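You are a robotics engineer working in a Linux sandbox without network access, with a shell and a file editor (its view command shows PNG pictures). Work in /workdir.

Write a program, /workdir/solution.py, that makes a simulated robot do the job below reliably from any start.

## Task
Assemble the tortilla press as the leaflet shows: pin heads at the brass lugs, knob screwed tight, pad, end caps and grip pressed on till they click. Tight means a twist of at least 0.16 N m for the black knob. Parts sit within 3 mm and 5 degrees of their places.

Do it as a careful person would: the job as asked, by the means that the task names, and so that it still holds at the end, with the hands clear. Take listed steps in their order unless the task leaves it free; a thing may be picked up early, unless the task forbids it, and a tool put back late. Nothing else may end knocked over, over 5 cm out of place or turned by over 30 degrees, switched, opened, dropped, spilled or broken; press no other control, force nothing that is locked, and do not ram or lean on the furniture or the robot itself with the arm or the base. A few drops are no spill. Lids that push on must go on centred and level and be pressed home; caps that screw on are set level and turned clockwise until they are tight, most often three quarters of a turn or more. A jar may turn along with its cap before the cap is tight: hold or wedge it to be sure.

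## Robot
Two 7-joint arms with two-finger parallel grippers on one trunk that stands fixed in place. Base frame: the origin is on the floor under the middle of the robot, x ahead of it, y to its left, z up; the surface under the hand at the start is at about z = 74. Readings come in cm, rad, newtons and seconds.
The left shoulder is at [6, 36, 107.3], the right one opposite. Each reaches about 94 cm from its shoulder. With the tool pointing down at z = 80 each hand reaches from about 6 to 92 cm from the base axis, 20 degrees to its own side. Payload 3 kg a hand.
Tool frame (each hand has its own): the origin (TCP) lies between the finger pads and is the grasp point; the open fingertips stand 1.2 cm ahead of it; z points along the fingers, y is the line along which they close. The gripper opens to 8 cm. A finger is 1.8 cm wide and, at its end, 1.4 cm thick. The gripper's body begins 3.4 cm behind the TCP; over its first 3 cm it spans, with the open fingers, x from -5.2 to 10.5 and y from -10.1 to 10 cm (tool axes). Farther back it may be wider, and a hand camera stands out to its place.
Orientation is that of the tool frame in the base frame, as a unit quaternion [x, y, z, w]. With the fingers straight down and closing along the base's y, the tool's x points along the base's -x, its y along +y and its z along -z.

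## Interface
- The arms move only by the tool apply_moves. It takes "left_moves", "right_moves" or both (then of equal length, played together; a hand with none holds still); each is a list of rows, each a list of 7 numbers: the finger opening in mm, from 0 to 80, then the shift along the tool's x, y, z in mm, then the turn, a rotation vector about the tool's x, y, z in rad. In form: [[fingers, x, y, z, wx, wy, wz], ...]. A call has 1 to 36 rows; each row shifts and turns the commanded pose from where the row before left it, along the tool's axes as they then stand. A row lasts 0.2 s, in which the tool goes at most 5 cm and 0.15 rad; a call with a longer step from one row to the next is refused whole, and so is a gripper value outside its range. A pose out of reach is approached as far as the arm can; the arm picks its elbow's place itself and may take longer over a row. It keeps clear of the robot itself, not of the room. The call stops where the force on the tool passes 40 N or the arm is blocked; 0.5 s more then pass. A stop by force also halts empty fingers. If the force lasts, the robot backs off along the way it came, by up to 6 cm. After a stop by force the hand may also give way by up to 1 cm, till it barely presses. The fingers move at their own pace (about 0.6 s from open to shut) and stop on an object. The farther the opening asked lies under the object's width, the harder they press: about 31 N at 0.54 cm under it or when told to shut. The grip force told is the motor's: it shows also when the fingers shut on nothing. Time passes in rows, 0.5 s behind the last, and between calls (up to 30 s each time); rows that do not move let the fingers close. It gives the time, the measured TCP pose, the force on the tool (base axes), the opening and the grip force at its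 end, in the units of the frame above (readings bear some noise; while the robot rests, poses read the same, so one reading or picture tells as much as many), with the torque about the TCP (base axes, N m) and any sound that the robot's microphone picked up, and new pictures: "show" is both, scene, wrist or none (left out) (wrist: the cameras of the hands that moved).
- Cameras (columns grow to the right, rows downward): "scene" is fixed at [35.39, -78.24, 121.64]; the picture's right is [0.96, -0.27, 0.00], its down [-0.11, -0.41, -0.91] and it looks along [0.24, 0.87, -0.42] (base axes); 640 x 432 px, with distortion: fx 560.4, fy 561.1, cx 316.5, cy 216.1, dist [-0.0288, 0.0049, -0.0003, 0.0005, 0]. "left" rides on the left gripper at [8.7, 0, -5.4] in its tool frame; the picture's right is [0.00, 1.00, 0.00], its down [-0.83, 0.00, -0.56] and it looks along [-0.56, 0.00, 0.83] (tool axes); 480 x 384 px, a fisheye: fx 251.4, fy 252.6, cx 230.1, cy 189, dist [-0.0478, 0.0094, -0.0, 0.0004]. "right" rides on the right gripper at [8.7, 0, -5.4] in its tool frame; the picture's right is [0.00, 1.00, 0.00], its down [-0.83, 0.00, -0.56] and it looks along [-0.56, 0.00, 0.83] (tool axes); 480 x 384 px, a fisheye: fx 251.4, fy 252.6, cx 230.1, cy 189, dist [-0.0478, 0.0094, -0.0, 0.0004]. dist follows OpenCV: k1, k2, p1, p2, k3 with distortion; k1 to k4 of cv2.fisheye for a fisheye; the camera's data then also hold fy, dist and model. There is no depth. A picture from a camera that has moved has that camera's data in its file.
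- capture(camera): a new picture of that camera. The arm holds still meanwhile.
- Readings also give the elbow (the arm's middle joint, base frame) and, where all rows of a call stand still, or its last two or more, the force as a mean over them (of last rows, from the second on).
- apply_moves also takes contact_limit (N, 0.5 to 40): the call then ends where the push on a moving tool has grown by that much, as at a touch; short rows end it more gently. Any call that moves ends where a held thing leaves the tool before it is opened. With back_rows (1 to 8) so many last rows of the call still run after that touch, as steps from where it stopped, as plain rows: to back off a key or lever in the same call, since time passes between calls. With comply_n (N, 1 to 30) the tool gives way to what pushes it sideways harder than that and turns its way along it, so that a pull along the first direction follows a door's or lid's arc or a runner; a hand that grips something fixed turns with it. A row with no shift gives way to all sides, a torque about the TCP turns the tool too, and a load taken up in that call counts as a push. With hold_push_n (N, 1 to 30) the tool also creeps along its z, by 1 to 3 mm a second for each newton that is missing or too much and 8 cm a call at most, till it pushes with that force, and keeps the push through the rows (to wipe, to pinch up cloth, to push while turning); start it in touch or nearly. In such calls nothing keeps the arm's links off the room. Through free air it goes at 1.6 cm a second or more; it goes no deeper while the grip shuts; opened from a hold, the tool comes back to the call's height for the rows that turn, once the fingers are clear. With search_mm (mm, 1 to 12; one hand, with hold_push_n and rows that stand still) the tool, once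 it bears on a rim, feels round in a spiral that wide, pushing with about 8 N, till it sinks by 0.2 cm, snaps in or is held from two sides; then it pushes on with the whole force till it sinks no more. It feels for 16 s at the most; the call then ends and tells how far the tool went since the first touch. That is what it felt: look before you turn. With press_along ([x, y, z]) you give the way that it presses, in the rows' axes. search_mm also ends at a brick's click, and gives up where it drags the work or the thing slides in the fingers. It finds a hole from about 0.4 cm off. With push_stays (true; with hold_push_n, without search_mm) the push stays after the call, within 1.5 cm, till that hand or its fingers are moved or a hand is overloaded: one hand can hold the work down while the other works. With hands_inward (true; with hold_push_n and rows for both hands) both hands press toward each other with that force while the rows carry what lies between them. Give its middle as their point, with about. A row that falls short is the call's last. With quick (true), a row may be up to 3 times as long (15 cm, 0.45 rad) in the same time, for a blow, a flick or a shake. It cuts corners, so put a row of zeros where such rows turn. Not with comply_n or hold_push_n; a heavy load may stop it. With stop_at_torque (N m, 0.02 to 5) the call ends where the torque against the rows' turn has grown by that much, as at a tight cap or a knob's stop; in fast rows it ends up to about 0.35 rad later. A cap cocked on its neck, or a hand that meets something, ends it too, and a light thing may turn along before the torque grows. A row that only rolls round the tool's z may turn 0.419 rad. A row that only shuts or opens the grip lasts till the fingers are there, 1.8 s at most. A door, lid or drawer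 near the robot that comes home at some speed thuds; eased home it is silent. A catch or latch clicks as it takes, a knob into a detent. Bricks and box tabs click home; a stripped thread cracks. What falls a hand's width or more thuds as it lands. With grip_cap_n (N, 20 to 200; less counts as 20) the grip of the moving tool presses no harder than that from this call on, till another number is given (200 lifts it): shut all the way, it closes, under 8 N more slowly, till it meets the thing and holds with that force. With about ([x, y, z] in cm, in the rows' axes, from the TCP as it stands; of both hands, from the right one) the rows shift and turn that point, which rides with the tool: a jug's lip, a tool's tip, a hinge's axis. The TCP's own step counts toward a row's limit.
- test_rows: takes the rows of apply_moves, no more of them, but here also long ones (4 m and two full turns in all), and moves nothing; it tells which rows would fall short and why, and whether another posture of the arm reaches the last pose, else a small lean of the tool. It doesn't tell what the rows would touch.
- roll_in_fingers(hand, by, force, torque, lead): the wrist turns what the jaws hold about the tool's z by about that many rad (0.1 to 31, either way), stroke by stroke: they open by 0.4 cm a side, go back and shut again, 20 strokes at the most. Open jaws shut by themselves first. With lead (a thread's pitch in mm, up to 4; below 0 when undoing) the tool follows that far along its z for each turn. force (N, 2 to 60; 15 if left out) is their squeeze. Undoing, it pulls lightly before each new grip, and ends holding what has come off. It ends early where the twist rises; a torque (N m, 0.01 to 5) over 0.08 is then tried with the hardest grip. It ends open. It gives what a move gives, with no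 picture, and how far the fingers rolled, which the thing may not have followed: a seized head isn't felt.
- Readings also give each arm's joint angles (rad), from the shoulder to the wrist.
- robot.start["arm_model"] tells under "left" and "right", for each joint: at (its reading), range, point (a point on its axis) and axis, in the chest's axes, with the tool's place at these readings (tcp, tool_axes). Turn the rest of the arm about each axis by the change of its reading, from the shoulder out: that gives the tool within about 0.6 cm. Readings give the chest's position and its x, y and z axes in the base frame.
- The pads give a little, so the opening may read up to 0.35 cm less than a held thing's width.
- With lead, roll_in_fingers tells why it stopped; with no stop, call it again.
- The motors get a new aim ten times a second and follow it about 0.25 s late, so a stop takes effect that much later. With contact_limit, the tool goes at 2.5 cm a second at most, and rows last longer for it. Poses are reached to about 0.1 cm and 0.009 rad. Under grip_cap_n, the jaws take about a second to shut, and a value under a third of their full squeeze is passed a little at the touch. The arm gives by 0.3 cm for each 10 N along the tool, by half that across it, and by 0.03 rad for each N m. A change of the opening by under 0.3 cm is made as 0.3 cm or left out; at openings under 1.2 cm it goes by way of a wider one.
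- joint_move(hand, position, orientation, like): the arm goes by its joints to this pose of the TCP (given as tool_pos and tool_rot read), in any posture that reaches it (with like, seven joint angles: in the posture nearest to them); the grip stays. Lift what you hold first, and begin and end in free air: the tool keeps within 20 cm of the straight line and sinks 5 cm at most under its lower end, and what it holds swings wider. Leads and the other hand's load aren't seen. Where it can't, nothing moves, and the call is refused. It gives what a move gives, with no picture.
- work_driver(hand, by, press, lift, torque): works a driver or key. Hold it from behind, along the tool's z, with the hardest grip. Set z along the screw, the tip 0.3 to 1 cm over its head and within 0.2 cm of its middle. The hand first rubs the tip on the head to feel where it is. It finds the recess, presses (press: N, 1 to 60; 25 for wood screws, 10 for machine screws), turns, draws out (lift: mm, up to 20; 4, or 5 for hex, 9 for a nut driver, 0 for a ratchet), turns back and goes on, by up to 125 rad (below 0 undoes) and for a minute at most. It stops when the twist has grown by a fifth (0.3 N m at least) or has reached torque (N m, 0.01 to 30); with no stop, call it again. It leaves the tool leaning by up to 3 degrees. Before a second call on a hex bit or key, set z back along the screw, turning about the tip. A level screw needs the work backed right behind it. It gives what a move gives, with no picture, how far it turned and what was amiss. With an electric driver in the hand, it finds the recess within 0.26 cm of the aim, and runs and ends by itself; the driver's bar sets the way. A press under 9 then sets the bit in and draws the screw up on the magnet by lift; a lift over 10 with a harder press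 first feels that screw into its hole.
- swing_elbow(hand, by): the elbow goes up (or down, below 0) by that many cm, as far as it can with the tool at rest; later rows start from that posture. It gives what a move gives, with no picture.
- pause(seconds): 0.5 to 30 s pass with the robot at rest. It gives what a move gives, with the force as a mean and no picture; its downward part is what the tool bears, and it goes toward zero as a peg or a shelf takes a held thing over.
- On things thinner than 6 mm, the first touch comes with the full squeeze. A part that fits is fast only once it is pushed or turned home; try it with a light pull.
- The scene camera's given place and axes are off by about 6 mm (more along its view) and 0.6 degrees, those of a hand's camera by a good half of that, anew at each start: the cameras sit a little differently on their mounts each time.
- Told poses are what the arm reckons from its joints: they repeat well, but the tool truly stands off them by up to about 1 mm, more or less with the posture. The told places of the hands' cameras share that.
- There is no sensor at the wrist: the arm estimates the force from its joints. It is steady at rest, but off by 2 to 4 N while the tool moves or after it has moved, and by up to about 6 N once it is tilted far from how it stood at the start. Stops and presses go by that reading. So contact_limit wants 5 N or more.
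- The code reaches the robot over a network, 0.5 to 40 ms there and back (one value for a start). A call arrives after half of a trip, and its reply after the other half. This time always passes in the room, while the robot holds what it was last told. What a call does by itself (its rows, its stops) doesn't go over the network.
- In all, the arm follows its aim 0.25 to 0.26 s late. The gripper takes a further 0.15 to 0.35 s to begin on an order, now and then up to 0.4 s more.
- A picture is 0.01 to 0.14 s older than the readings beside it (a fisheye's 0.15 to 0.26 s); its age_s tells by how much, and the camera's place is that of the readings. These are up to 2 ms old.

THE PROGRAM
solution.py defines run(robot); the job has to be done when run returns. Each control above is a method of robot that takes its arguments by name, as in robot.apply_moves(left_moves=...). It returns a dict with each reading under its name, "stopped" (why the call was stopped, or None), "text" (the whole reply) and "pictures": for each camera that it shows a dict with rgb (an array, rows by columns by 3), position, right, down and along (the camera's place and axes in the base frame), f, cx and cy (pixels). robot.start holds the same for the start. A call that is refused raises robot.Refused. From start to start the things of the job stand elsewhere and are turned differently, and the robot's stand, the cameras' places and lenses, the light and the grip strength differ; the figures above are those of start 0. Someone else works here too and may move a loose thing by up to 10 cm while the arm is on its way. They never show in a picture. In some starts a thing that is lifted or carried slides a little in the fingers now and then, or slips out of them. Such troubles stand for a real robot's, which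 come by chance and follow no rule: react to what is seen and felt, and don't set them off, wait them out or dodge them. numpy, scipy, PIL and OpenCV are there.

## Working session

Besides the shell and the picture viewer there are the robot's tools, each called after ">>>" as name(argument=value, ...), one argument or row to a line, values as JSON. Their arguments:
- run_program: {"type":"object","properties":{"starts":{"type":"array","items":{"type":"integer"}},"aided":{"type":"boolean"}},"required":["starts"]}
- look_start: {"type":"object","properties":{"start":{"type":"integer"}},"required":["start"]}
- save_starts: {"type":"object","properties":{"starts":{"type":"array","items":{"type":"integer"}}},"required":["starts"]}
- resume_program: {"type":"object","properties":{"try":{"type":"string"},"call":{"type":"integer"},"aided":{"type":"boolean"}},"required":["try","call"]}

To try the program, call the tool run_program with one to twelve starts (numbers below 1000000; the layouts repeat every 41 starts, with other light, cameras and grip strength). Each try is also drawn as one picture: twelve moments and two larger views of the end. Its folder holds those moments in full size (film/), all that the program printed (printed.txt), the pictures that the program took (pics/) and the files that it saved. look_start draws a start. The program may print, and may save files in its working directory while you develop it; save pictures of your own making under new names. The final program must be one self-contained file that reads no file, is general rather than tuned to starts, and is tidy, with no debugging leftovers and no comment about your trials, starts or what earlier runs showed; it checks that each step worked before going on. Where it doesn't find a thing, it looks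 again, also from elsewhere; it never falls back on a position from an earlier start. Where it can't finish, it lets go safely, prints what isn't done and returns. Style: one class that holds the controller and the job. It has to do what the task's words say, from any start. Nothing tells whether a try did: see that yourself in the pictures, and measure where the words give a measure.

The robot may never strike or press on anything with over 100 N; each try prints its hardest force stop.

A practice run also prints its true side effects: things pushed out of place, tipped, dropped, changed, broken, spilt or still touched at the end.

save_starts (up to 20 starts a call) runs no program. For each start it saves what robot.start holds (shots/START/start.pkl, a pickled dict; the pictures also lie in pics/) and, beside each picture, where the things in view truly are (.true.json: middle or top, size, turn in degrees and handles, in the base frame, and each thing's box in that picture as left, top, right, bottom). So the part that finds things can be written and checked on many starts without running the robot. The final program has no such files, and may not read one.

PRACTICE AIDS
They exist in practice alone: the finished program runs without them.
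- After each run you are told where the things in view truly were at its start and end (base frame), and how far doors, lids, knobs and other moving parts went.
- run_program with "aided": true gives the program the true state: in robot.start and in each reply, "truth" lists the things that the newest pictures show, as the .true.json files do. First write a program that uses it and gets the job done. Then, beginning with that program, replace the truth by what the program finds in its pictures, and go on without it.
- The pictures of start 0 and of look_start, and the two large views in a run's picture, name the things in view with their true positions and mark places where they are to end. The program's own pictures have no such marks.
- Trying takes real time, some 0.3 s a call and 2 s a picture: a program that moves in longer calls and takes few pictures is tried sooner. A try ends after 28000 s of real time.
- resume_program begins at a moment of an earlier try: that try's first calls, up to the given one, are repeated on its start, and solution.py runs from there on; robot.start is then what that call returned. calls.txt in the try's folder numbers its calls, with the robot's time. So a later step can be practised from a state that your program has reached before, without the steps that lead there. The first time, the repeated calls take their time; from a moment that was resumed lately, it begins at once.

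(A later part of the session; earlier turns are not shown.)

View /workdir/m0.png

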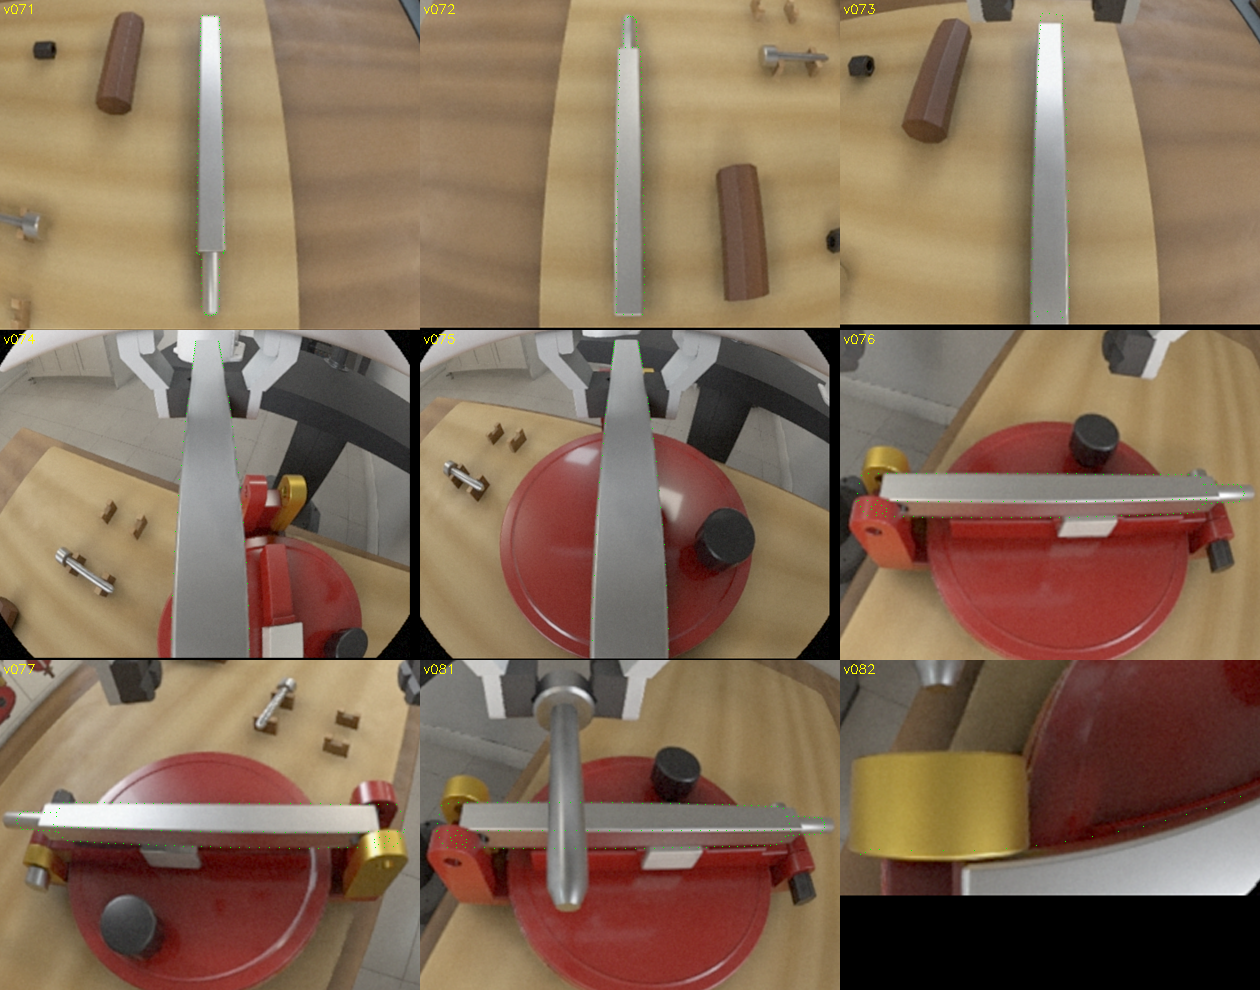

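```bash
cd /workdir; for s in 12 20; do echo == $s; ./lg 032_$s | awk '/do_step 5/{p=1} p' | grep -v "measure lid" | head -62 | cut -c1-170; done
```

```text
== 12
> do_step 5 lever @370
 > locate lever @370
 find lever v066 | share 0.67 at [ 70.45 -36.58 76.2 ] h 178 up 1.00 err [ 4.15 -0.08 -0. ] dyaw -179.9 tilt 90
 find lever v068 | share 0.64 at [ 66.26 -36.44 76.2 ] h -2 up 1.00 err [-0.04 0.06 0. ] dyaw -0.1 tilt 90
 find lever v070 | share 0.64 at [ 70.41 -36.6 76.2 ] h 178 up 1.00 err [ 4.11 -0.1 -0. ] dyaw 180.0 tilt 90
 > survey @393
 find press v073 | share 0.53 at [60.92 -0.67 75.4 ] h -11 up 1.00 err [-0.08 -0.17 0.01] dyaw 0.5 tilt 0
 find lever v073 | share 0.68 at [ 66.37 -36.28 76.2 ] h -2 up 1.00 err [ 0.07 0.22 -0. ] dyaw -0.0 tilt 90
 find grip v073 | share 0.77 at [ 73.42 -29.58 76.7 ] h -2 up 1.00 err [ 0.14 0.22 -0. ] dyaw -0.3 tilt 90
 find pin v073 | share 0.46 at [ 60.17 -24.19 77. ] h 89 up 1.00 err [-0.07 0.13 -0. ] dyaw -179.4 tilt 90
 find cap v073 | share 0.53 at [ 75.43 -21.74 76.2 ] h -99 up 1.00 err [0.03 0.14 0. ] dyaw 83.5 tilt 90
 !! SETBACK the lever had to be searched for
> recover @411
 > locate press @411
 find press v075 | share 0.58 at [60.96 -0.41 75.4 ] h -10 up 1.00 err [-0.04 0.09 0.01] dyaw 0.9 tilt 0
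> do_step 5 lever @419
 > locate lever @419
 find lever v077 | share 0.63 at [ 67.33 -36.48 76.2 ] h -2 up 1.00 err [ 1.03 0.02 -0. ] dyaw -0.1 tilt 90
 > pick right lever @427
 track lever v078 share 0.64 err [ 0.75 0.04 -0. ] dyaw -0.2 tilt 90
 .435 r cl9 at [ 70.02 -36.52 76.8 ] F [0.6, 0.2, 4.2] op 3.11
 fingers r 0.0 1.59
 > line_up lever @437
 hold v079 share 0.83 [-0.03 -0.02 0.15 -0.02 0.95 -0.06] err [ 0.68 -0.1 -0.07] dyaw -0.0 tilt 90
 press v079 share 0.70 at [60.92 -0.42] -10.2 err [-0.08 0.08 0.01] dyaw 0.8 tilt 0
 .443 r cl9 at [63.84 -0.93 85.95] F [-1.7, 1.8, 0.6] op 1.59
 hold v080 share 0.85 [-0.03 -0.02 0.15 -0.02 1.01 -0.06] err [ 0.71 -0.12 -0.07] dyaw -0.3 tilt 90
 press ['v079', 'v080'] share 0.71 at [60.92 -0.41] -10.3 err [-0.08 0.09 0.01] dyaw 0.7 tilt 0
 > lower lever @446
 .448 r cl7 at [63.93 -0.92 82.57] F [-2.0, 1.0, 2.7] op 1.59 TOUCH row 18
 short_by -0.13
 fingers r 2.3 2.29
 .450 r cl7 at [63.92 -0.85 86.09] F [-0.3, 0.3, 0.4] op 2.29
 > inspect lever @450
 measure lever ['v081', 'v082'] share 0.76 misfit [-0.04 0.01 -0.04 0.02 -0.1 0.02] err [ 0.58 -0.06 -0.04] dyaw -0.4 tilt 90
 press ['v081', 'v082'] share 0.63 at [60.91 -0.37] -10.4 err [-0.09 0.13 0.01] dyaw 0.6 tilt 0
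 measure lever ['v081', 'v082'] share 0.76 misfit [-0.06 0.01 -0.04 0.04 -0.1 0.01] err [ 0.56 -0.06 -0.04] dyaw -0.4 tilt 90
> do_step 6 pin @458
 > locate pin @458
 find pin v084 | share 0.56 at [ 60.26 -24.31 77. ] h 88 up 1.00 err [0.03 0.02 0. ] dyaw -179.8 tilt 90
 > pick right pin @466
 track pin v085 share 0.54 err [-0.07 0.07 0. ] dyaw -179.8 tilt 90
 .472 r cl9 at [ 60.14 -25.18 77.58] F [0.2, 0.9, 3.0] op 3.22
 fingers r 0.0 1.7
 > line_up pin @474
 hold v086 share 0.47 [ 0.03 -0.01 -0.04 0.03 -0.43 0. ] err [-0.02 0.12 0.04] dyaw -179.3 tilt 90
 measure lever v086 share 0.77 misfit [-0.05 0.06 -0.07 0.11 -0.18 0.03] err [ 0.53 -0.04 -0.07] dyaw -0.4 tilt 90
 press v086 share 0.65 at [60.87 -0.4 ] -10.4 err [-0.13 0.1 0.01] dyaw 0.6 tilt 0
 .480 r cl9 at [ 69.23 -12.17 82.57] F [0.2, 0.5, 3.2] op 1.7
 hold v087 share 0.49 [ 0.03 -0. -0.05 0.01 -0.44 -0.08] err [-0.07 0.11 0.11] dyaw -177.6 tilt 90
 measure lever ['v086', 'v087'] share 0.71 misfit [-0.05 0.06 -0.09 0.18 -0.24 0. ] err [ 0.54 -0.03 -0.09] dyaw -0.4 tilt 90
 press ['v086', 'v087'] share 0.67 at [60.88 -0.4 ] -10.4 err [-0.12 0.1 0.01] dyaw 0.6 tilt 0
 > slide_in pin @485
 .486 r cl8 at [69.67 -9.95 82.59] F [-1.0, 0.8, 1.8] op 1.7
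 .487 r cl8 at [69.78 -9.56 82.56] F [-0.1, -0.6, 1.7] op 1.7 TOUCH row 8
 short_by 4.37
 short_by 4.37
 !! SETBACK the pin didn't go home
> recover @488
 > locate press @489
 hold v088 share 0.54 [ 0.04 0. -0.02 0. -1.81 -0.09] err [-0.06 0.06 0.11] dyaw 175.4 tilt 89
 hold v089 share 0.46 [ 0.04 0. -0.02 0. -1.9 -0.17] err [-0.01 0.11 0.05] dyaw 176.1 tilt 89
== 20
> do_step 5 lever @580
 > locate lever @580
 find lever v102 | share 0.67 at [ 70.51 -32.06 76.2 ] h -2 up 1.00 err [-0.09 0.04 -0. ] dyaw 0.3 tilt 90
 > pick right lever @591
 track lever v103 share 0.68 err [-0.1 0.08 -0. ] dyaw 0.1 tilt 90
 .595 r cl9 at [ 73.5 -32.09 76.71] F [0.3, 0.1, 0.9] op 3.07
 fingers r 0.0 1.57
 > line_up lever @597
 hold v104 share 0.80 [-0.03 -0.01 0.08 -0.02 -0.09 -0.13] err [0.1 0.08 0.15] dyaw 0.6 tilt 92
 press v104 share 0.62 at [60.8 4.05] -138.6 err [-0. 0.05 0. ] dyaw 0.4 tilt 0
 .603 r cl9 at [58.58 2.03 85.86] F [0.1, -0.9, 0.0] op 1.57
 hold v105 share 0.84 [-0.06 -0.01 0.08 -0.02 0.44 -0.13] err [0.1 0.13 0.07] dyaw 0.1 tilt 92
 press ['v104', 'v105'] share 0.65 at [60.79 4.04] -138.4 err [-0.01 0.04 0. ] dyaw 0.6 tilt 0
 > lower lever @606
 .608 r cl7 at [58.45 1.97 82.62] F [1.2, 1.4, 1.1] op 1.57 TOUCH row 18
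 short_by 0.00
 fingers r 2.3 2.27
 .610 r cl7 at [58.43 1.92 86.06] F [2.7, 1.6, -0.6] op 2.27
 > inspect lever @610
 measure lever ['v106', 'v107'] share 0.75 misfit [ 0.11 0.02 -0.09 -0.01 -0.08 0.18] err [-0.05 -0.02 0.01] dyaw -0.5 tilt 90
 press ['v106', 'v107'] share 0.50 at [60.71 3.97] -138.7 err [-0.09 -0.03 0. ] dyaw 0.3 tilt 0
 measure lever ['v106', 'v107'] share 0.76 misfit [ 0.12 0.02 -0.1 -0.02 0. 0.17] err [-0.06 -0.03 -0. ] dyaw -0.5 tilt 90
 > set_right lid @621
 measure lever v108 share 0.81 misfit [-0.04 0.02 -0.08 -0.03 0.04 0.19] err [0.12 0.12 0.02] dyaw -0.2 tilt 90
 press v108 share 0.56 at [60.78 4. ] -138.4 err [-0.02 0. 0. ] dyaw 0.6 tilt 0
 .630 r cl9 at [57.88 1.47 80.5 ] F [0.5, 0.7, -0.6] op 3.97
 fingers r 0.0 1.6
 .632 r cl9 at [57.8 1.39 80.53] F [2.2, 1.9, -1.0] op 1.6
 fingers r 2.5 2.5
 .634 r cl7 at [57.71 1.37 84.02] F [0.9, -0.1, -0.9] op 2.5
 > inspect lid @634
 measure lever ['v109', 'v110'] share 0.76 misfit [ 0.12 0.06 -0.14 0. -0.07 0.2 ] err [ 0.03 0.04 -0.04] dyaw 0.4 tilt 90
 press ['v109', 'v110'] share 0.50 at [60.68 3.97] -138.8 err [-0.12 -0.03 0. ] dyaw 0.2 tilt 0
> do_step 6 pin @645
 > locate pin @645
 find pin v112 | share 0.57 at [ 64.04 -19.93 77. ] h 88 up 1.00 err [ 0. -0.01 0. ] dyaw -179.6 tilt 90
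 > pick right pin @656
 track pin v113 share 0.53 err [0.02 0.02 0. ] dyaw -179.8 tilt 90
 .662 r cl9 at [ 64.02 -20.85 77.66] F [0.1, 0.9, 0.9] op 3.14
 fingers r 0.0 1.66
 > line_up pin @664
 hold v114 share 0.56 [ 0.01 -0.01 0.06 0.06 -0.55 0.08] err [-0.02 -0. 0.04] dyaw 180.0 tilt 90
 measure lever v114 share 0.82 misfit [ 0.21 0.09 -0.14 0.05 -0.06 0.1 ] err [ 0.09 -0.01 -0.04] dyaw 0.6 tilt 90
 press v114 share 0.65 at [60.78 3.99] -138.5 err [-0.02 -0.01 0. ] dyaw 0.5 tilt 0
 .670 r cl9 at [46.31 4.61 82.65] F [1.0, 0.5, 1.1] op 1.66
 hold v115 share 0.58 [ 0.01 -0.03 0.06 0.13 -0.7 0.14] err [-0.05 -0.05 0.02] dyaw -178.6 tilt 90
 measure lever ['v114', 'v115'] share 0.75 misfit [ 0.23 0.1 -0.13 0.1 -0.03 0.09] err [ 0.08 -0.02 -0.03] dyaw 0.6 tilt 90
 press ['v114', 'v115'] share 0.68 at [60.78 4.01] -138.5 err [-0.02 0.01 0. ] dyaw 0.5 tilt 0
 > slide_in pin @672
 .673 r cl8 at [47.83 2.97 82.67] F [0.0, 2.0, -0.2] op 1.66
 .674 r cl8 at [48.31 2.43 82.65] F [-0.6, 0.6, -0.4] op 1.66 TOUCH row 11
 short_by 4.03
 short_by 4.03
 !! SETBACK the pin didn't go home
> recover @675
 > locate press @676
 hold v116 share 0.51 [ 0.01 -0.01 0.08 0.06 -1.72 0.07] err [0.01 0.09 0.01] dyaw 175.8 tilt 89
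 hold v117 share 0.54 [ 0.01 -0.01 0.09 0.03 -1.9 0.08] err [-0.03 0.04 0.09] dyaw 176.3 tilt 89
 find press v117 | share 0.70 at [60.86 3.88 75.4 ] h -137 up 1.00 err [-0.04 0.08 0.01] dyaw 0.1 tilt 0
> do_step 6 pin @684
 > line_up pin @684
 hold v118 share 0.56 [ 0.02 -0.02 0.1 0.09 -1.7 0.23] err [-0.05 -0.01 0.03] dyaw 176.9 tilt 89
```

```bash
cd /workdir; echo == 9; ./lg 032_9 | sed -n '1,200p' | cut -c1-170 | grep -v "find \(cap\|pin\|grip\|pad\|knob\|lever\)" | head -60;  echo == 33; ./lg 032_33 | awk '/do_step 5/{p=1} p' | head -30 | cut -c1-200
```

```text
== 9
> survey @0
 find press v005 | share 0.66 at [57.25 8.01 75.4 ] h -1 up 1.00 err [ 0.05 -0.19 0.01] dyaw 0.2 tilt 0
 find lid v005 | share 0.65 at [59.85 29.8 75.4 ] h 166 up 1.00 err [ 0.03 -0.18 -0. ] dyaw -0.3 tilt 0
> place_base @16
 track press v006 share 0.55 err [ 0.13 -0.01 0.01] dyaw -0.2 tilt 0
 .22 r cl9 at [46.97 8.42 77.42] F [-0.3, 1.3, 1.5] op 5.71
 fingers r 0.0 4.3
 .24 r cl25 at [43.03 1.16 77.56] F [-5.4, -0.9, 4.5] op 4.3
 .25 r cl25 at [43.63 -0.26 77.57] F [-4.0, 0.7, -0.5] op 4.3
 .26 r cl15 at [43.66 -0.3 77.53] F [-6.5, 1.8, 5.2] op 4.3
 fingers r 6.3 6.3
 .28 r cl7 at [43.67 -0.31 81.05] F [-0.6, -0.1, 1.3] op 6.3
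 > locate press @28
 find press v008 | share 0.71 at [53.6 5.21 75.4 ] h 29 up 1.00 err [0.1 0.01 0.01] dyaw -0.2 tilt 0
> do_step 0 lid @39
 > locate lid @39
 find lid v010 | share 0.57 at [59.89 29.99 75.4 ] h 167 up 1.00 err [ 0.07 0.03 -0. ] dyaw 0.6 tilt 0
 > pick left lid @47
 track lid v011 share 0.68 err [ 0.04 -0.01 -0. ] dyaw -0.3 tilt 0
 .51 l cl9 at [60.46 29.82 77.6 ] F [-0.8, 0.6, 0.7] op 3.08
 fingers l 0.0 1.57
 > line_up lid @53
 hold v012 share 0.75 [ 0.02 0.01 -0.06 0.32 -0.44 -0.01] err [ 0.04 -0.02 0.04] dyaw -0.3 tilt 0
 !! SETBACK the press isn't where it was
> recover @57
 > put_down @58
 hold v013 share 0.71 [ 0.01 0.01 -0.05 0.37 -0.44 -0.01] err [0.12 0. 0.03] dyaw 0.4 tilt 0
 .63 l cl6 at [53.72 25.75 77.71] F [0.0, 0.0, -4.7] op 1.57 TOUCH row 17
 fingers l 2.5 2.48
 .65 l cl7 at [53.78 25.69 81.2 ] F [-0.1, 1.8, 0.1] op 2.48
 > locate press @65
 find press v015 | share 0.73 at [53.57 5.17 75.4 ] h 29 up 1.00 err [ 0.07 -0.03 0.01] dyaw -0.0 tilt 0
> do_step 0 lid @73
 > locate lid @73
 find lid v017 | share 0.52 at [53.25 26.17 75.4 ] h 128 up 1.00 err [-0.01 -0.02 0. ] dyaw 0.3 tilt 0
 > pick left lid @81
 track lid v018 share 0.68 err [0.07 0.02 0. ] dyaw 0.3 tilt 0
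 .87 l cl9 at [53.68 25.71 77.68] F [-0.2, -0.6, 1.4] op 3.15
 fingers l 0.0 1.57
 > line_up lid @89
 hold v019 share 0.74 [ 0.01 0.01 -0.05 0.29 -0.14 -0.04] err [ 0.02 -0.03 0.02] dyaw 0.0 tilt 0
 !! SETBACK the press isn't where it was
> recover @93
 > put_down @94
 hold v020 share 0.71 [ 0.01 -0. 0.58 0.32 0.04 0.06] err [0.11 0.02 0.03] dyaw -0.4 tilt 1
 .99 l cl6 at [53.75 25.72 78.31] F [0.1, 0.4, -4.0] op 1.57 TOUCH row 14
 fingers l 2.5 2.48
 .101 l cl7 at [53.69 25.71 81.81] F [-0.6, -0.3, -0.3] op 2.48
 > locate press @101
 find press v022 | share 0.71 at [53.59 5.18 75.4 ] h 29 up 1.00 err [ 0.09 -0.02 0.01] dyaw 0.2 tilt 0
> do_step 0 lid @109
 > locate lid @109
 find lid v024 | share 0.55 at [53.25 26.16 75.4 ] h 129 up 1.00 err [-0.1 -0.03 -0. ] dyaw -0.5 tilt 0
 > pick left lid @117
 track lid v025 share 0.69 err [-0.02 -0.01 0. ] dyaw -0.5 tilt 0
 .124 l cl9 at [53.77 25.7 77.8 ] F [-1.7, 1.2, 0.1] op 3.08
 fingers l 0.0 1.57
 > line_up lid @126
 hold v026 share 0.74 [ 0.02 0.01 0.06 0.33 -0.19 -0.02] err [0.02 0.05 0.05] dyaw 0.2 tilt 0
 !! SETBACK the press isn't where it was
== 33
> do_step 5 lever @556
 > locate lever @556
 find lever v096 | share 0.74 at [ 70.01 -40.18 76.2 ] h 178 up 1.00 err [ 4.11 -0.08 -0. ] dyaw 179.7 tilt 90
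 find lever v098 | share 0.77 at [ 65.88 -39.99 76.2 ] h -2 up 1.00 err [-0.02 0.11 -0. ] dyaw -0.4 tilt 90
 find lever v100 | share 0.75 at [ 70.02 -40.15 76.2 ] h 178 up 1.00 err [ 4.12 -0.05 -0. ] dyaw 179.9 tilt 90
 > survey @576
 find press v103 | share 0.51 at [61.07 -4.95 75.4 ] h -37 up 1.00 err [ 0.07 -0.15 0.01] dyaw -0.7 tilt 0
 find lever v103 | share 0.70 at [ 65.66 -39.91 76.2 ] h -2 up 1.00 err [-0.24 0.19 -0. ] dyaw -0.1 tilt 90
 find grip v103 | share 0.72 at [ 72.7 -33.21 76.7 ] h -2 up 1.00 err [-0.18 0.09 -0. ] dyaw -0.3 tilt 90
 find pin v103 | share 0.49 at [ 59.74 -27.87 77. ] h 90 up 1.00 err [-0.04 0.06 -0. ] dyaw -178.4 tilt 90
 find cap v103 | share 0.47 at [ 74.62 -25.48 76.2 ] h -99 up 1.00 err [-0.29 0.01 0. ] dyaw 84.4 tilt 90
 !! SETBACK the lever had to be searched for
> recover @594
 > locate press @594
 find press v105 | share 0.59 at [61.1 -4.84 75.4 ] h -36 up 1.00 err [ 0.1 -0.04 0. ] dyaw -0.3 tilt 0
> do_step 5 lever @602
 > locate lever @602
 find lever v107 | share 0.75 at [ 70. -40.16 76.2 ] h 178 up 1.00 err [ 4.1 -0.06 -0. ] dyaw 179.8 tilt 90
 find lever v109 | share 0.79 at [ 65.85 -39.97 76.2 ] h -2 up 1.00 err [-0.05 0.13 -0. ] dyaw -0.4 tilt 90
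 find lever v111 | share 0.73 at [ 70.04 -40.15 76.2 ] h 178 up 1.00 err [ 4.14 -0.05 -0. ] dyaw -180.0 tilt 90
 > survey @622
 find press v114 | share 0.51 at [61.04 -4.95 75.4 ] h -37 up 1.00 err [ 0.04 -0.15 0.01] dyaw -0.7 tilt 0
 find lever v114 | share 0.68 at [ 65.61 -39.9 76.2 ] h -2 up 1.00 err [-0.29 0.2 -0. ] dyaw -0.1 tilt 90
 find grip v114 | share 0.73 at [ 72.6 -33.21 76.7 ] h -2 up 1.00 err [-0.28 0.09 -0. ] dyaw -0.3 tilt 90
 find pin v114 | share 0.47 at [ 59.76 -27.94 77. ] h 89 up 1.00 err [-0.02 -0.02 -0. ] dyaw -178.6 tilt 90
 find cap v114 | share 0.43 at [ 74.54 -25.5 76.2 ] h -99 up 1.00 err [-0.36 -0.01 0. ] dyaw 84.0 tilt 90
 !! SETBACK the lever had to be searched for
> recover @640
 > locate press @640
 find press v116 | share 0.60 at [61.09 -4.88 75.4 ] h -36 up 1.00 err [ 0.09 -0.08 0.01] dyaw -0.2 tilt 0
```

```bash
cd /workdir; for s in 20 27; do echo == $s; ./lg 032_$s | awk '/do_step 6/{p=1} /do_step 7/{p=0} p' | grep -v "measure lid\|find\|^ *>" | cut -c1-150 | grep "TOUCH\|short_by\|lever\|SETB\|hold\|press" | awk '/TOUCH/{print a; print b; print c; print $0} /short_by|SETB/{print} {a=b;b=c;c=$0}'; done; for s in 0 1 3 5 38 14; do echo == $s; ./lg 032_$s | awk '/do_step 6/{p=1} /do_step 7/{p=0} p' | grep -B3 -A6 "slide_in" | grep -v "measure lid" | cut -c1-150; done
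```

```text
== 20
 hold v115 share 0.58 [ 0.01 -0.03 0.06 0.13 -0.7 0.14] err [-0.05 -0.05 0.02] dyaw -178.6 tilt 90
 measure lever ['v114', 'v115'] share 0.75 misfit [ 0.23 0.1 -0.13 0.1 -0.03 0.09] err [ 0.08 -0.02 -0.03] dyaw 0.6 tilt 90
 press ['v114', 'v115'] share 0.68 at [60.78 4.01] -138.5 err [-0.02 0.01 0. ] dyaw 0.5 tilt 0
 .674 r cl8 at [48.31 2.43 82.65] F [-0.6, 0.6, -0.4] op 1.66 TOUCH row 11
 short_by 4.03
 short_by 4.03
 !! SETBACK the pin didn't go home
 hold v119 share 0.55 [ 0.02 -0.03 0.1 0.15 -1.74 0.31] err [-0. -0. 0.03] dyaw -178.0 tilt 91
 measure lever ['v118', 'v119'] share 0.71 misfit [ 0.24 0.11 -0.14 0.21 -0.02 0.08] err [-0.01 0.01 -0.04] dyaw 0.1 tilt 90
 press ['v118', 'v119'] share 0.68 at [60.89 3.86] -136.9 err [-0.01 0.06 0.01] dyaw 0.1 tilt 0
 .696 r cl8 at [50.59 -0.5 82.62] F [0.4, -2.0, 0.2] op 1.66 TOUCH row 12
 short_by 0.80
 short_by 0.80
 !! SETBACK the pin didn't go home
 hold v123 share 0.52 [ 0.03 -0.03 0.27 0.14 -1.28 0.21] err [ 0.08 -0.09 0. ] dyaw -178.1 tilt 91
 measure lever ['v122', 'v123'] share 0.74 misfit [ 0.32 0.07 -0.1 0.36 0.09 0.2 ] err [-0.05 0.04 0. ] dyaw 0.1 tilt 90
 press ['v122', 'v123'] share 0.66 at [62.09 3.04] -128.1 err [-0.01 0.04 0.01] dyaw -0.1 tilt 0
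 .716 r cl8 at [49.92 -0.55 82.82] F [-1.1, 0.6, -0.2] op 1.66 TOUCH row 8
 short_by 4.32
 short_by 4.32
 !! SETBACK the pin didn't go home
 short_by 4.32
 !! SETBACK the pin didn't go home
 hold v124 share 0.51 [ 0.03 -0.02 0.27 0.11 -1.89 0.22] err [0.14 0.08 0.05] dyaw -179.6 tilt 90
 .723 r cl6 at [ 68.25 -10.89 77.17] F [0.7, 0.2, -0.1] op 1.66 TOUCH row 17
 hold v131 share 0.48 [-0.01 -0.03 -0.1 0.11 -1.16 0.35] err [-0.01 0.03 0.04] dyaw -177.5 tilt 91
 measure lever ['v130', 'v131'] share 0.73 misfit [ 0.32 0.1 -0.1 0.45 0.12 0.05] err [-0.04 0.04 -0. ] dyaw -0.1 tilt 90
 press ['v130', 'v131'] share 0.64 at [62.08 3.05] -128.2 err [-0.02 0.05 0. ] dyaw -0.2 tilt 0
 .768 r cl8 at [48.64 0.29 82.41] F [2.2, 1.1, -0.5] op 1.66 TOUCH row 7
 short_by 5.78
 short_by 5.78
 !! SETBACK the pin didn't go home
 hold v135 share 0.49 [-0. -0.01 -0.2 0.04 0.82 0.36] err [-0.02 0.03 0.14] dyaw -175.8 tilt 92
 measure lever ['v134', 'v135'] share 0.72 misfit [ 0.31 0.08 -0.1 0.54 0.15 -0. ] err [-0.01 0.03 -0. ] dyaw 0.2 tilt 90
 press ['v134', 'v135'] share 0.66 at [62.12 3.03] -127.8 err [0.02 0.03 0. ] dyaw 0.2 tilt 0
 .788 r cl8 at [49.83 -0.57 82.44] F [0.4, 0.8, 0.1] op 1.66 TOUCH row 7
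 short_by 4.43
 short_by 4.43
 !! SETBACK the pin didn't go home
 short_by 4.43
 !! SETBACK the pin didn't go home
 hold v136 share 0.50 [-0. -0. -0.21 0.01 0.5 0.29] err [-0.03 -0.02 0.13] dyaw -179.4 tilt 90
 .795 r cl6 at [ 68.19 -10.92 76.77] F [0.5, 1.0, 1.0] op 1.66 TOUCH row 16
== 27
 hold v081 share 0.39 [-0.01 0.01 0.1 -0.06 -0.03 -0.1 ] err [-0. 0.05 0.24] dyaw -166.7 tilt 93
 measure lever ['v080', 'v081'] share 0.75 misfit [-0.03 -0.09 0.02 0.25 -0.05 0.56] err [0. 0.02 0.02] dyaw -0.1 tilt 90
 press ['v080', 'v081'] share 0.62 at [57.91 -4.68] 13.3 err [0.01 0.12 0.01] dyaw 0.3 tilt 0
 .441 r cl8 at [ 70.08 -10.9 82.73] F [-0.7, -0.3, -1.0] op 1.69 TOUCH row 8
 short_by 5.78
 short_by 5.78
 !! SETBACK the pin didn't go home
 hold v085 share 0.33 [-0. 0.01 0.12 -0.07 2.14 -0.3 ] err [-0.01 0.02 0.26] dyaw -159.6 tilt 94
 measure lever ['v084', 'v085'] share 0.76 misfit [-0.05 -0.07 -0.02 0.42 -0.14 0.44] err [-0.04 0.05 -0.02] dyaw -0.1 tilt 90
 press ['v084', 'v085'] share 0.59 at [57.89 -4.68] 13.5 err [-0.01 0.12 0.01] dyaw 0.5 tilt 0
 .460 r cl8 at [ 70. -10.44 82.85] F [0.1, 0.5, -1.4] op 1.69 TOUCH row 11
 short_by 5.34
 short_by 5.34
 !! SETBACK the pin didn't go home
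 short_by 0.16
== 0
 measure lever ['v088', 'v089'] share 0.77 misfit [-0.07 0.02 -0.09 0.12 -0.17 -0.08] err [ 0.11 -0.13 -0.09] dyaw -0.4 tilt 90
 press ['v088', 'v089'] share 0.69 at [61.55 10.34] -132.3 err [ 0.05 -0.16 0.01] dyaw -0.3 tilt 0
 > slide_in pin @476
 .477 r cl8 at [48.72 7.94 82.58] F [1.4, 0.8, -0.2] op 1.68
 .478 r cl8 at [49.76 6.96 82.57] F [1.1, 0.8, 0.8] op 1.68
 .479 r cl8 at [50.9 5.92 82.54] F [0.4, -0.6, 1.4] op 1.68
 .480 r cl8 at [52.15 4.82 82.57] F [-2.5, 3.2, 1.5] op 1.68
 short_by 0.13
 fingers r 2.4 2.38
== 1
 measure lever ['v074', 'v075'] share 0.77 misfit [ 0.05 -0.02 -0.02 0.12 -0.1 -0.04] err [-0.06 -0.05 -0.02] dyaw 0.3 tilt 90
 press ['v074', 'v075'] share 0.69 at [59.39 3.57] -130.7 err [-0.01 -0.03 0.01] dyaw 0.3 tilt 0
 > slide_in pin @423
 .424 r cl8 at [46.7 0.75 82.52] F [-1.0, 0.4, 0.4] op 1.71
 .425 r cl8 at [47.78 -0.15 82.58] F [-0.2, -0.6, -0.1] op 1.71
 .426 r cl8 at [48.93 -1.13 82.63] F [-0.1, -0.3, 0.3] op 1.71
 .427 r cl8 at [50.16 -2.19 82.64] F [-0.7, 0.9, -2.8] op 1.71 TOUCH row 16
 short_by 0.19
 fingers r 2.4 2.41
== 3
 measure lever ['v070', 'v071'] share 0.82 misfit [ 0.03 0.04 -0.14 0.21 -0.23 -0.22] err [ 0.01 0.04 -0.14] dyaw -0.5 tilt 90
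 press ['v070', 'v071'] share 0.72 at [58.39 -8.7 ] 14.7 err [-0.01 -0. 0. ] dyaw -0.3 tilt 0
 home_in r [ 0.02 0.02 0.04 -0.26 0.33 -0.38]
 > slide_in pin @397
 .398 r cl8 at [ 70.47 -13.74 82.51] F [1.2, 0.6, 2.0] op 1.66
 .399 r cl8 at [ 70.05 -12.31 82.45] F [1.6, 0.9, 0.8] op 1.66
 .400 r cl8 at [ 69.63 -10.73 82.51] F [1.7, 0.5, 0.0] op 1.66
 .401 r cl8 at [69.27 -9.2 82.53] F [1.9, -7.1, 1.1] op 1.66
 short_by 0.10
 fingers r 2.4 2.37
== 5
 measure lever ['v077', 'v078'] share 0.70 misfit [ 0.02 -0.01 -0.05 -0.02 0.06 0.18] err [ 0.03 0.02 -0.05] dyaw -0.1 tilt 90
 press ['v077', 'v078'] share 0.65 at [59.95 -8.36] -125.3 err [0.05 0.04 0. ] dyaw -0.3 tilt 0
 > slide_in pin @442
 .443 r cl8 at [ 47.51 -12.29 82.51] F [-0.7, 2.6, 1.5] op 1.67
 .444 r cl8 at [ 48.65 -13.1 82.52] F [-1.7, 1.1, -0.2] op 1.67
 .445 r cl8 at [ 49.94 -13.98 82.5 ] F [-1.8, 0.8, 2.1] op 1.67
 .446 r cl8 at [ 51.36 -14.97 82.52] F [-6.8, 4.1, 1.0] op 1.67
 short_by 0.09
 fingers r 2.4 2.38
== 38
 measure lever ['v082', 'v083'] share 0.73 misfit [-0.09 -0.05 -0.1 -0.11 -0.23 0.52] err [-0.02 -0.05 -0.1 ] dyaw 0.1 tilt 90
 press ['v082', 'v083'] share 0.66 at [58.7 -5.75] 45.6 err [ 0. -0.05 0. ] dyaw -0.4 tilt 0
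 > slide_in pin @467
 .468 r cl8 at [71.61 -3.76 82.46] F [-0.3, -1.4, 0.0] op 1.69
 .469 r cl8 at [70.6 -2.75 82.49] F [0.2, -1.0, -1.2] op 1.69
 .470 r cl8 at [69.45 -1.65 82.53] F [-1.2, -0.1, -1.1] op 1.69
 .471 r cl8 at [68.26 -0.56 82.63] F [3.6, -4.8, 0.2] op 1.69
 short_by 0.14
 fingers r 2.4 2.4
== 14
 measure lever ['v078', 'v079'] share 0.75 misfit [ 0.06 0.07 -0.04 0.04 -0.3 -0.39] err [ 0.03 -0.13 -0.04] dyaw 0.2 tilt 90
 press ['v078', 'v079'] share 0.73 at [59.51 2.98] 32.6 err [ 0.01 -0.12 0.01] dyaw 0.6 tilt 0
 > slide_in pin @504
 .505 r cl8 at [72.47 1.97 82.69] F [1.3, 0.2, -0.2] op 1.68
 .506 r cl8 at [71.71 3.21 82.65] F [2.3, -0.9, -0.2] op 1.68
 .507 r cl8 at [70.88 4.5 82.67] F [1.3, -0.4, -1.0] op 1.68
 .508 r cl8 at [70. 5.86 82.7 ] F [3.1, -4.4, -0.9] op 1.68
 short_by 0.15
 fingers r 2.4 2.4
```

```bash
cd /workdir; for s in 0 1 5 20 22 38 14 27 33; do echo == $s; ./lg 032_$s | grep -v "^ *find\|measure" | grep -B4 "SETBACK a part slipped" | cut -c1-210; done
```

```text
== 0
> place_base @16
 track press v006 share 0.76 err [ 0.05 -0.23 0.01] dyaw -0.3 tilt 0
 .22 r cl9 at [60.43 2.88 80.1 ] F [1.2, -0.4, 1.5] op 5.7
 fingers r 0.0 4.3
 !! SETBACK a part slipped out of the fingers
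== 1
> place_base @18
 track press v006 share 0.71 err [ 0.03 -0.01 0.01] dyaw 0.2 tilt 0
 .26 r cl9 at [63.51 7.67 80.16] F [0.0, -0.4, 1.5] op 5.71
 fingers r 0.0 4.29
 !! SETBACK a part slipped out of the fingers
== 5
> place_base @16
 track press v006 share 0.69 err [ 0.02 -0.04 0.01] dyaw -0.6 tilt 0
 .25 r cl9 at [60.99 -5.84 80.12] F [0.5, 1.4, 1.7] op 5.71
 fingers r 0.0 4.28
 !! SETBACK a part slipped out of the fingers
== 20
> place_base @18
 track press v006 share 0.67 err [-0.08 -0.1 0.01] dyaw -0.4 tilt 0
 .27 l cl9 at [68.97 0.95 80.15] F [-0.6, -2.1, 0.5] op 5.7
 fingers l 0.0 4.32
 !! SETBACK a part slipped out of the fingers
--
 > locate press @95
 track press v020 share 0.73 err [0.04 0.13 0. ] dyaw 0.7 tilt 0
 .110 r cl9 at [57.35 8.03 80.18] F [1.3, -0.8, 0.2] op 5.7
 fingers r 0.0 4.29
 !! SETBACK a part slipped out of the fingers
--
 > pick left pad @418
 track pad v074 share 0.75 err [-0.01 0.02 0.05] dyaw -180.0 tilt 90
 .424 l cl9 at [61.45 33.94 77.12] F [1.5, -3.3, 1.8] op 4.48
 fingers l 0.0 3.01
 !! SETBACK a part slipped out of the fingers
== 22
> place_base @16
 track press v006 share 0.69 err [ 0.01 -0.01 0. ] dyaw 0.3 tilt 0
 .24 r cl9 at [63.63 -3.76 80.15] F [0.1, -0.4, 0.3] op 5.7
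 fingers r 0.0 4.3
 !! SETBACK a part slipped out of the fingers
== 38
 track knob v059 share 0.63 err [-0.03 0.03 -0.02] dyaw 41.7 tilt 0
 .321 l cl9 at [42.38 27.36 77.33] F [0.0, 0.4, 0.2] op 4.69
 fingers l 0.0 3.19
 > line_up knob @323
 !! SETBACK a part slipped out of the fingers
--
 track grip v114 share 0.73 err [-0.03 -0.03 -0. ] dyaw -0.4 tilt 90
 .638 r cl9 at [ 64.84 -34.86 77. ] F [-0.5, 0.3, 0.2] op 4.08
 fingers r 0.0 2.56
 > line_up grip @640
 !! SETBACK a part slipped out of the fingers
== 14
 track lever v062 share 0.72 err [-0. -0. -0.] dyaw 0.2 tilt 90
 home_in r [-0.07 -0.02 0.08 0.23 -0.46 0.09]
 .392 r cl9 at [ 70.07 -30.07 76.73] F [0.9, 1.0, 0.3] op 3.13
 fingers r 0.0 1.56
 !! SETBACK a part slipped out of the fingers
== 27
 > pick right grip @549
 track grip v105 share 0.83 err [ 0.14 0.02 -0. ] dyaw -0.1 tilt 90
 .555 r cl9 at [ 68.36 -31.51 77.02] F [-1.6, 1.2, 1.6] op 4.1
 fingers r 0.0 2.57
 !! SETBACK a part slipped out of the fingers
== 33
 track lid v011 share 0.63 err [-0.02 -0. -0. ] dyaw -0.3 tilt 0
 .59 l cl9 at [75.58 25.55 77.66] F [-1.9, -0.5, 0.1] op 3.12
 fingers l 0.0 1.6
 > line_up lid @61
 !! SETBACK a part slipped out of the fingers
--
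 track lid v016 share 0.61 err [-0.03 -0.02 -0. ] dyaw 0.0 tilt 0
 .90 l cl9 at [75.77 25.69 77.64] F [-1.1, -0.5, 2.3] op 3.08
 fingers l 0.0 1.6
 > line_up lid @92
 !! SETBACK a part slipped out of the fingers
--
 > pick left lid @124
 track lid v023 share 0.66 err [ 0.01 0.05 -0. ] dyaw -1.0 tilt 0
 .128 l cl9 at [73.33 16.87 77.71] F [-1.3, -0.2, 0.3] op 3.12
 fingers l 0.0 1.6
 !! SETBACK a part slipped out of the fingers
```

```bash
cd /workdir; for s in 0 1 5 20 22; do echo == $s; grep -v "^ *find\|measure" runs/032_start$s/log.txt | grep -m1 -B3 -A14 "SETBACK a part slipped" | cut -c1-230; done; sed -n 20,28p runs/032_start0/calls.txt | cut -c1-200
```

```text
== 0
 track press ['v006'] share 0.76 err [ 0.05 -0.23  0.01] dyaw -0.3 tilt 0
 .22 r apply {'contact_limit': 9} at [60.43  2.88 80.1 ] F [1.2, -0.4, 1.5] op 5.7
 fingers r 0.0 4.3
 !! SETBACK a part slipped out of the fingers
> recover @24
 fingers r 2.5 2.5
 .26 r apply {'contact_limit': 7} at [48.34  2.04 83.87] F [1.6, -0.1, 0.5] op 2.5
 > locate press @26
  .28 r joint t 62 elbow [ -7. -23. 134.] q3 0.56 at [ 38.02 -35.97 102.98] F [0.8, 0.9, 0.8] op 2.5
  .31 l joint t 67 elbow [ 30.  24. 126.] q3 -0.01 at [70.86  3.34 91.47] F [-1.3, 0.9, 0.2] op 8.0
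  .35 l joint t 74 elbow [ 30.  24. 126.] q3 0.04 at [70.83  3.36 91.54] F [-0.7, 0.2, 0.8] op 8.0
  .41 l joint t 87 elbow [ 25.  25. 132.] q3 -0.03 at [61.73  2.97 91.47] F [-0.9, -0.9, 3.1] op 8.0
> place_base @43
 .45 l joint t 98 elbow [ 32.  24. 124.] q3 0.02 at [72.14  3.53 88.56] F [-2.0, 0.7, 0.0] op 5.7
 track press ['v011'] share 0.69 err [-0.    0.04  0.  ] dyaw 0.3 tilt 0
 .49 l apply {'contact_limit': 9} at [72.14  3.5  77.37] F [-1.8, 0.3, 1.8] op 5.7
 fingers l 0.0 4.3
 .51 l apply {'contact_limit': 25} at [69.09 19.1  77.54] F [0.4, -1.7, 0.1] op 4.3
== 1
 track press ['v006'] share 0.71 err [ 0.03 -0.01  0.01] dyaw 0.2 tilt 0
 .26 r apply {'contact_limit': 9} at [63.51  7.67 80.16] F [0.0, -0.4, 1.5] op 5.71
 fingers r 0.0 4.29
 !! SETBACK a part slipped out of the fingers
> recover @28
 fingers r 4.2 4.18
 .30 r apply {'contact_limit': 7} at [50.91 10.2  83.94] F [-1.0, -0.2, -1.4] op 4.18
 > locate press @30
  .32 r joint t 69 elbow [ -7. -23. 134.] q3 0.56 at [ 37.98 -35.97 102.99] F [0.3, -2.0, -2.5] op 4.18
  .35 l joint t 74 elbow [ 32.  25. 124.] q3 0.03 at [73.74  5.49 91.51] F [0.5, 0.4, -0.1] op 8.0
  .39 l joint t 81 elbow [ 32.  25. 124.] q3 0.03 at [73.76  5.48 91.54] F [1.1, 0.2, 1.3] op 8.0
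  .45 l joint t 93 elbow [ 26.  26. 131.] q3 0.01 at [64.31  7.43 91.47] F [0.8, 0.3, 0.5] op 8.0
> place_base @47
 .49 l joint t 101 elbow [ -7.  23. 134.] q3 0.56 at [ 37.94  35.99 103.  ] F [1.8, -0.4, 3.0] op 8.0
 .52 r joint t 106 elbow [ 24. -20. 129.] q3 0.01 at [54.14  9.71 88.48] F [-0.2, -1.6, -0.2] op 5.77
 track press ['v011'] share 0.73 err [ 0.04 -0.04  0.  ] dyaw 0.3 tilt 0
 .56 r apply {'contact_limit': 9} at [54.23  9.66 80.07] F [0.2, -1.7, -0.1] op 5.77
 fingers r 0.0 4.29
== 5
 track press ['v006'] share 0.69 err [ 0.02 -0.04  0.01] dyaw -0.6 tilt 0
 .25 r apply {'contact_limit': 9} at [60.99 -5.84 80.12] F [0.5, 1.4, 1.7] op 5.71
 fingers r 0.0 4.28
 !! SETBACK a part slipped out of the fingers
> recover @27
 fingers r 2.8 2.79
 .29 r apply {'contact_limit': 7} at [47.81 -1.69 83.87] F [-0.3, 1.5, -1.6] op 2.79
 > locate press @29
  .31 r joint t 68 elbow [ 30. -23. 125.] q3 0.00 at [70.72 -2.17 91.53] F [-1.4, 0.5, -0.2] op 7.99
  .35 r joint t 76 elbow [ 30. -24. 125.] q3 0.07 at [70.69 -2.29 91.48] F [1.0, 1.5, 0.3] op 7.99
  .41 r joint t 88 elbow [ 25. -24. 131.] q3 0.01 at [61.41 -0.44 91.52] F [0.5, 0.4, 0.0] op 7.99
> place_base @43
 track press ['v011'] share 0.71 err [ 0.04 -0.02  0.  ] dyaw -0.2 tilt 0
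 .47 r apply {'contact_limit': 9} at [50.99 -1.68 80.17] F [-0.6, 1.6, 1.5] op 5.78
 fingers r 0.0 4.28
 .49 r apply {'contact_limit': 25} at [ 53.12 -17.73  80.34] F [-7.2, 2.9, 3.6] op 4.28
 .50 r apply {'contact_limit': 15} at [ 53.13 -17.74  80.34] F [-3.3, 1.1, 3.2] op 4.28
 fingers r 6.3 6.29
== 20
 track press ['v006'] share 0.67 err [-0.08 -0.1   0.01] dyaw -0.4 tilt 0
 .27 l apply {'contact_limit': 9} at [68.97  0.95 80.15] F [-0.6, -2.1, 0.5] op 5.7
 fingers l 0.0 4.32
 !! SETBACK a part slipped out of the fingers
> recover @29
 fingers l 4.2 4.16
 .31 l apply {'contact_limit': 7} at [56.7   1.44 83.93] F [2.2, -1.5, -1.2] op 4.16
 > locate press @31
  .33 l joint t 68 elbow [ 32.  24. 123.] q3 -0.00 at [73.56  3.35 91.58] F [1.2, -2.6, -1.0] op 7.97
  .37 l joint t 76 elbow [ 32.  24. 123.] q3 0.03 at [73.49  3.36 91.52] F [2.4, -0.1, -0.1] op 7.97
  .43 l joint t 88 elbow [ 30.  23. 125.] q3 -0.03 at [70.37  1.06 91.5 ] F [0.2, -0.4, 0.7] op 7.97
> place_base @45
 track press ['v011'] share 0.66 err [-0.06 -0.01  0.  ] dyaw 0.1 tilt 0
 home_in l [-0.05  0.03 -0.06 -0.34  0.13 -0.27]
 .53 l apply {'contact_limit': 9} at [59.88  1.72 80.11] F [0.3, 0.3, 1.5] op 5.76
 fingers l 0.0 4.29
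 .55 l apply {'contact_limit': 25} at [54.78  7.23 80.45] F [-4.7, -8.1, 0.8] op 4.29
 .56 l apply {'contact_limit': 15} at [54.8   7.25 80.44] F [-6.3, -4.0, 7.9] op 4.29
== 22
 track press ['v006'] share 0.69 err [ 0.01 -0.01  0.  ] dyaw 0.3 tilt 0
 .24 r apply {'contact_limit': 9} at [63.63 -3.76 80.15] F [0.1, -0.4, 0.3] op 5.7
 fingers r 0.0 4.3
 !! SETBACK a part slipped out of the fingers
> recover @26
 fingers r 3.0 3.0
 .28 r apply {'contact_limit': 7} at [50.26 -1.05 83.95] F [-0.1, -0.8, -1.4] op 3.0
 > locate press @28
  .30 r joint t 67 elbow [ 32. -25. 124.] q3 -0.00 at [73.79 -5.94 91.44] F [-0.1, -0.7, 0.0] op 7.96
  .34 r joint t 75 elbow [ 32. -25. 124.] q3 0.04 at [73.8  -5.88 91.52] F [-1.5, -0.6, -1.0] op 7.96
  .40 r joint t 88 elbow [ 26. -25. 131.] q3 -0.03 at [63.63 -3.59 91.53] F [0.1, 0.8, -0.3] op 7.96
> place_base @42
 track press ['v011'] share 0.66 err [-0.07 -0.01  0.01] dyaw -0.4 tilt 0
 .47 r apply {'contact_limit': 9} at [53.56 -1.28 80.24] F [-0.1, 0.3, -1.2] op 5.76
 fingers r 0.0 4.3
 .49 r apply {'contact_limit': 25} at [ 49.73 -11.01  80.36] F [-2.1, 3.4, -1.5] op 4.3
 .50 r apply {'contact_limit': 15} at [ 49.74 -11.04  80.35] F [-6.1, 1.9, 3.4] op 4.3
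 fingers r 6.3 6.3
20 43.7 s apply_moves
21 45.4 s apply_moves
22 47.5 s apply_moves
23 49.3 s apply_moves
24 54.9 s apply_moves
25 56.2 s apply_moves
26 58.6 s apply_moves
27 59.5 s apply_moves
28 62.3 s joint_move
```

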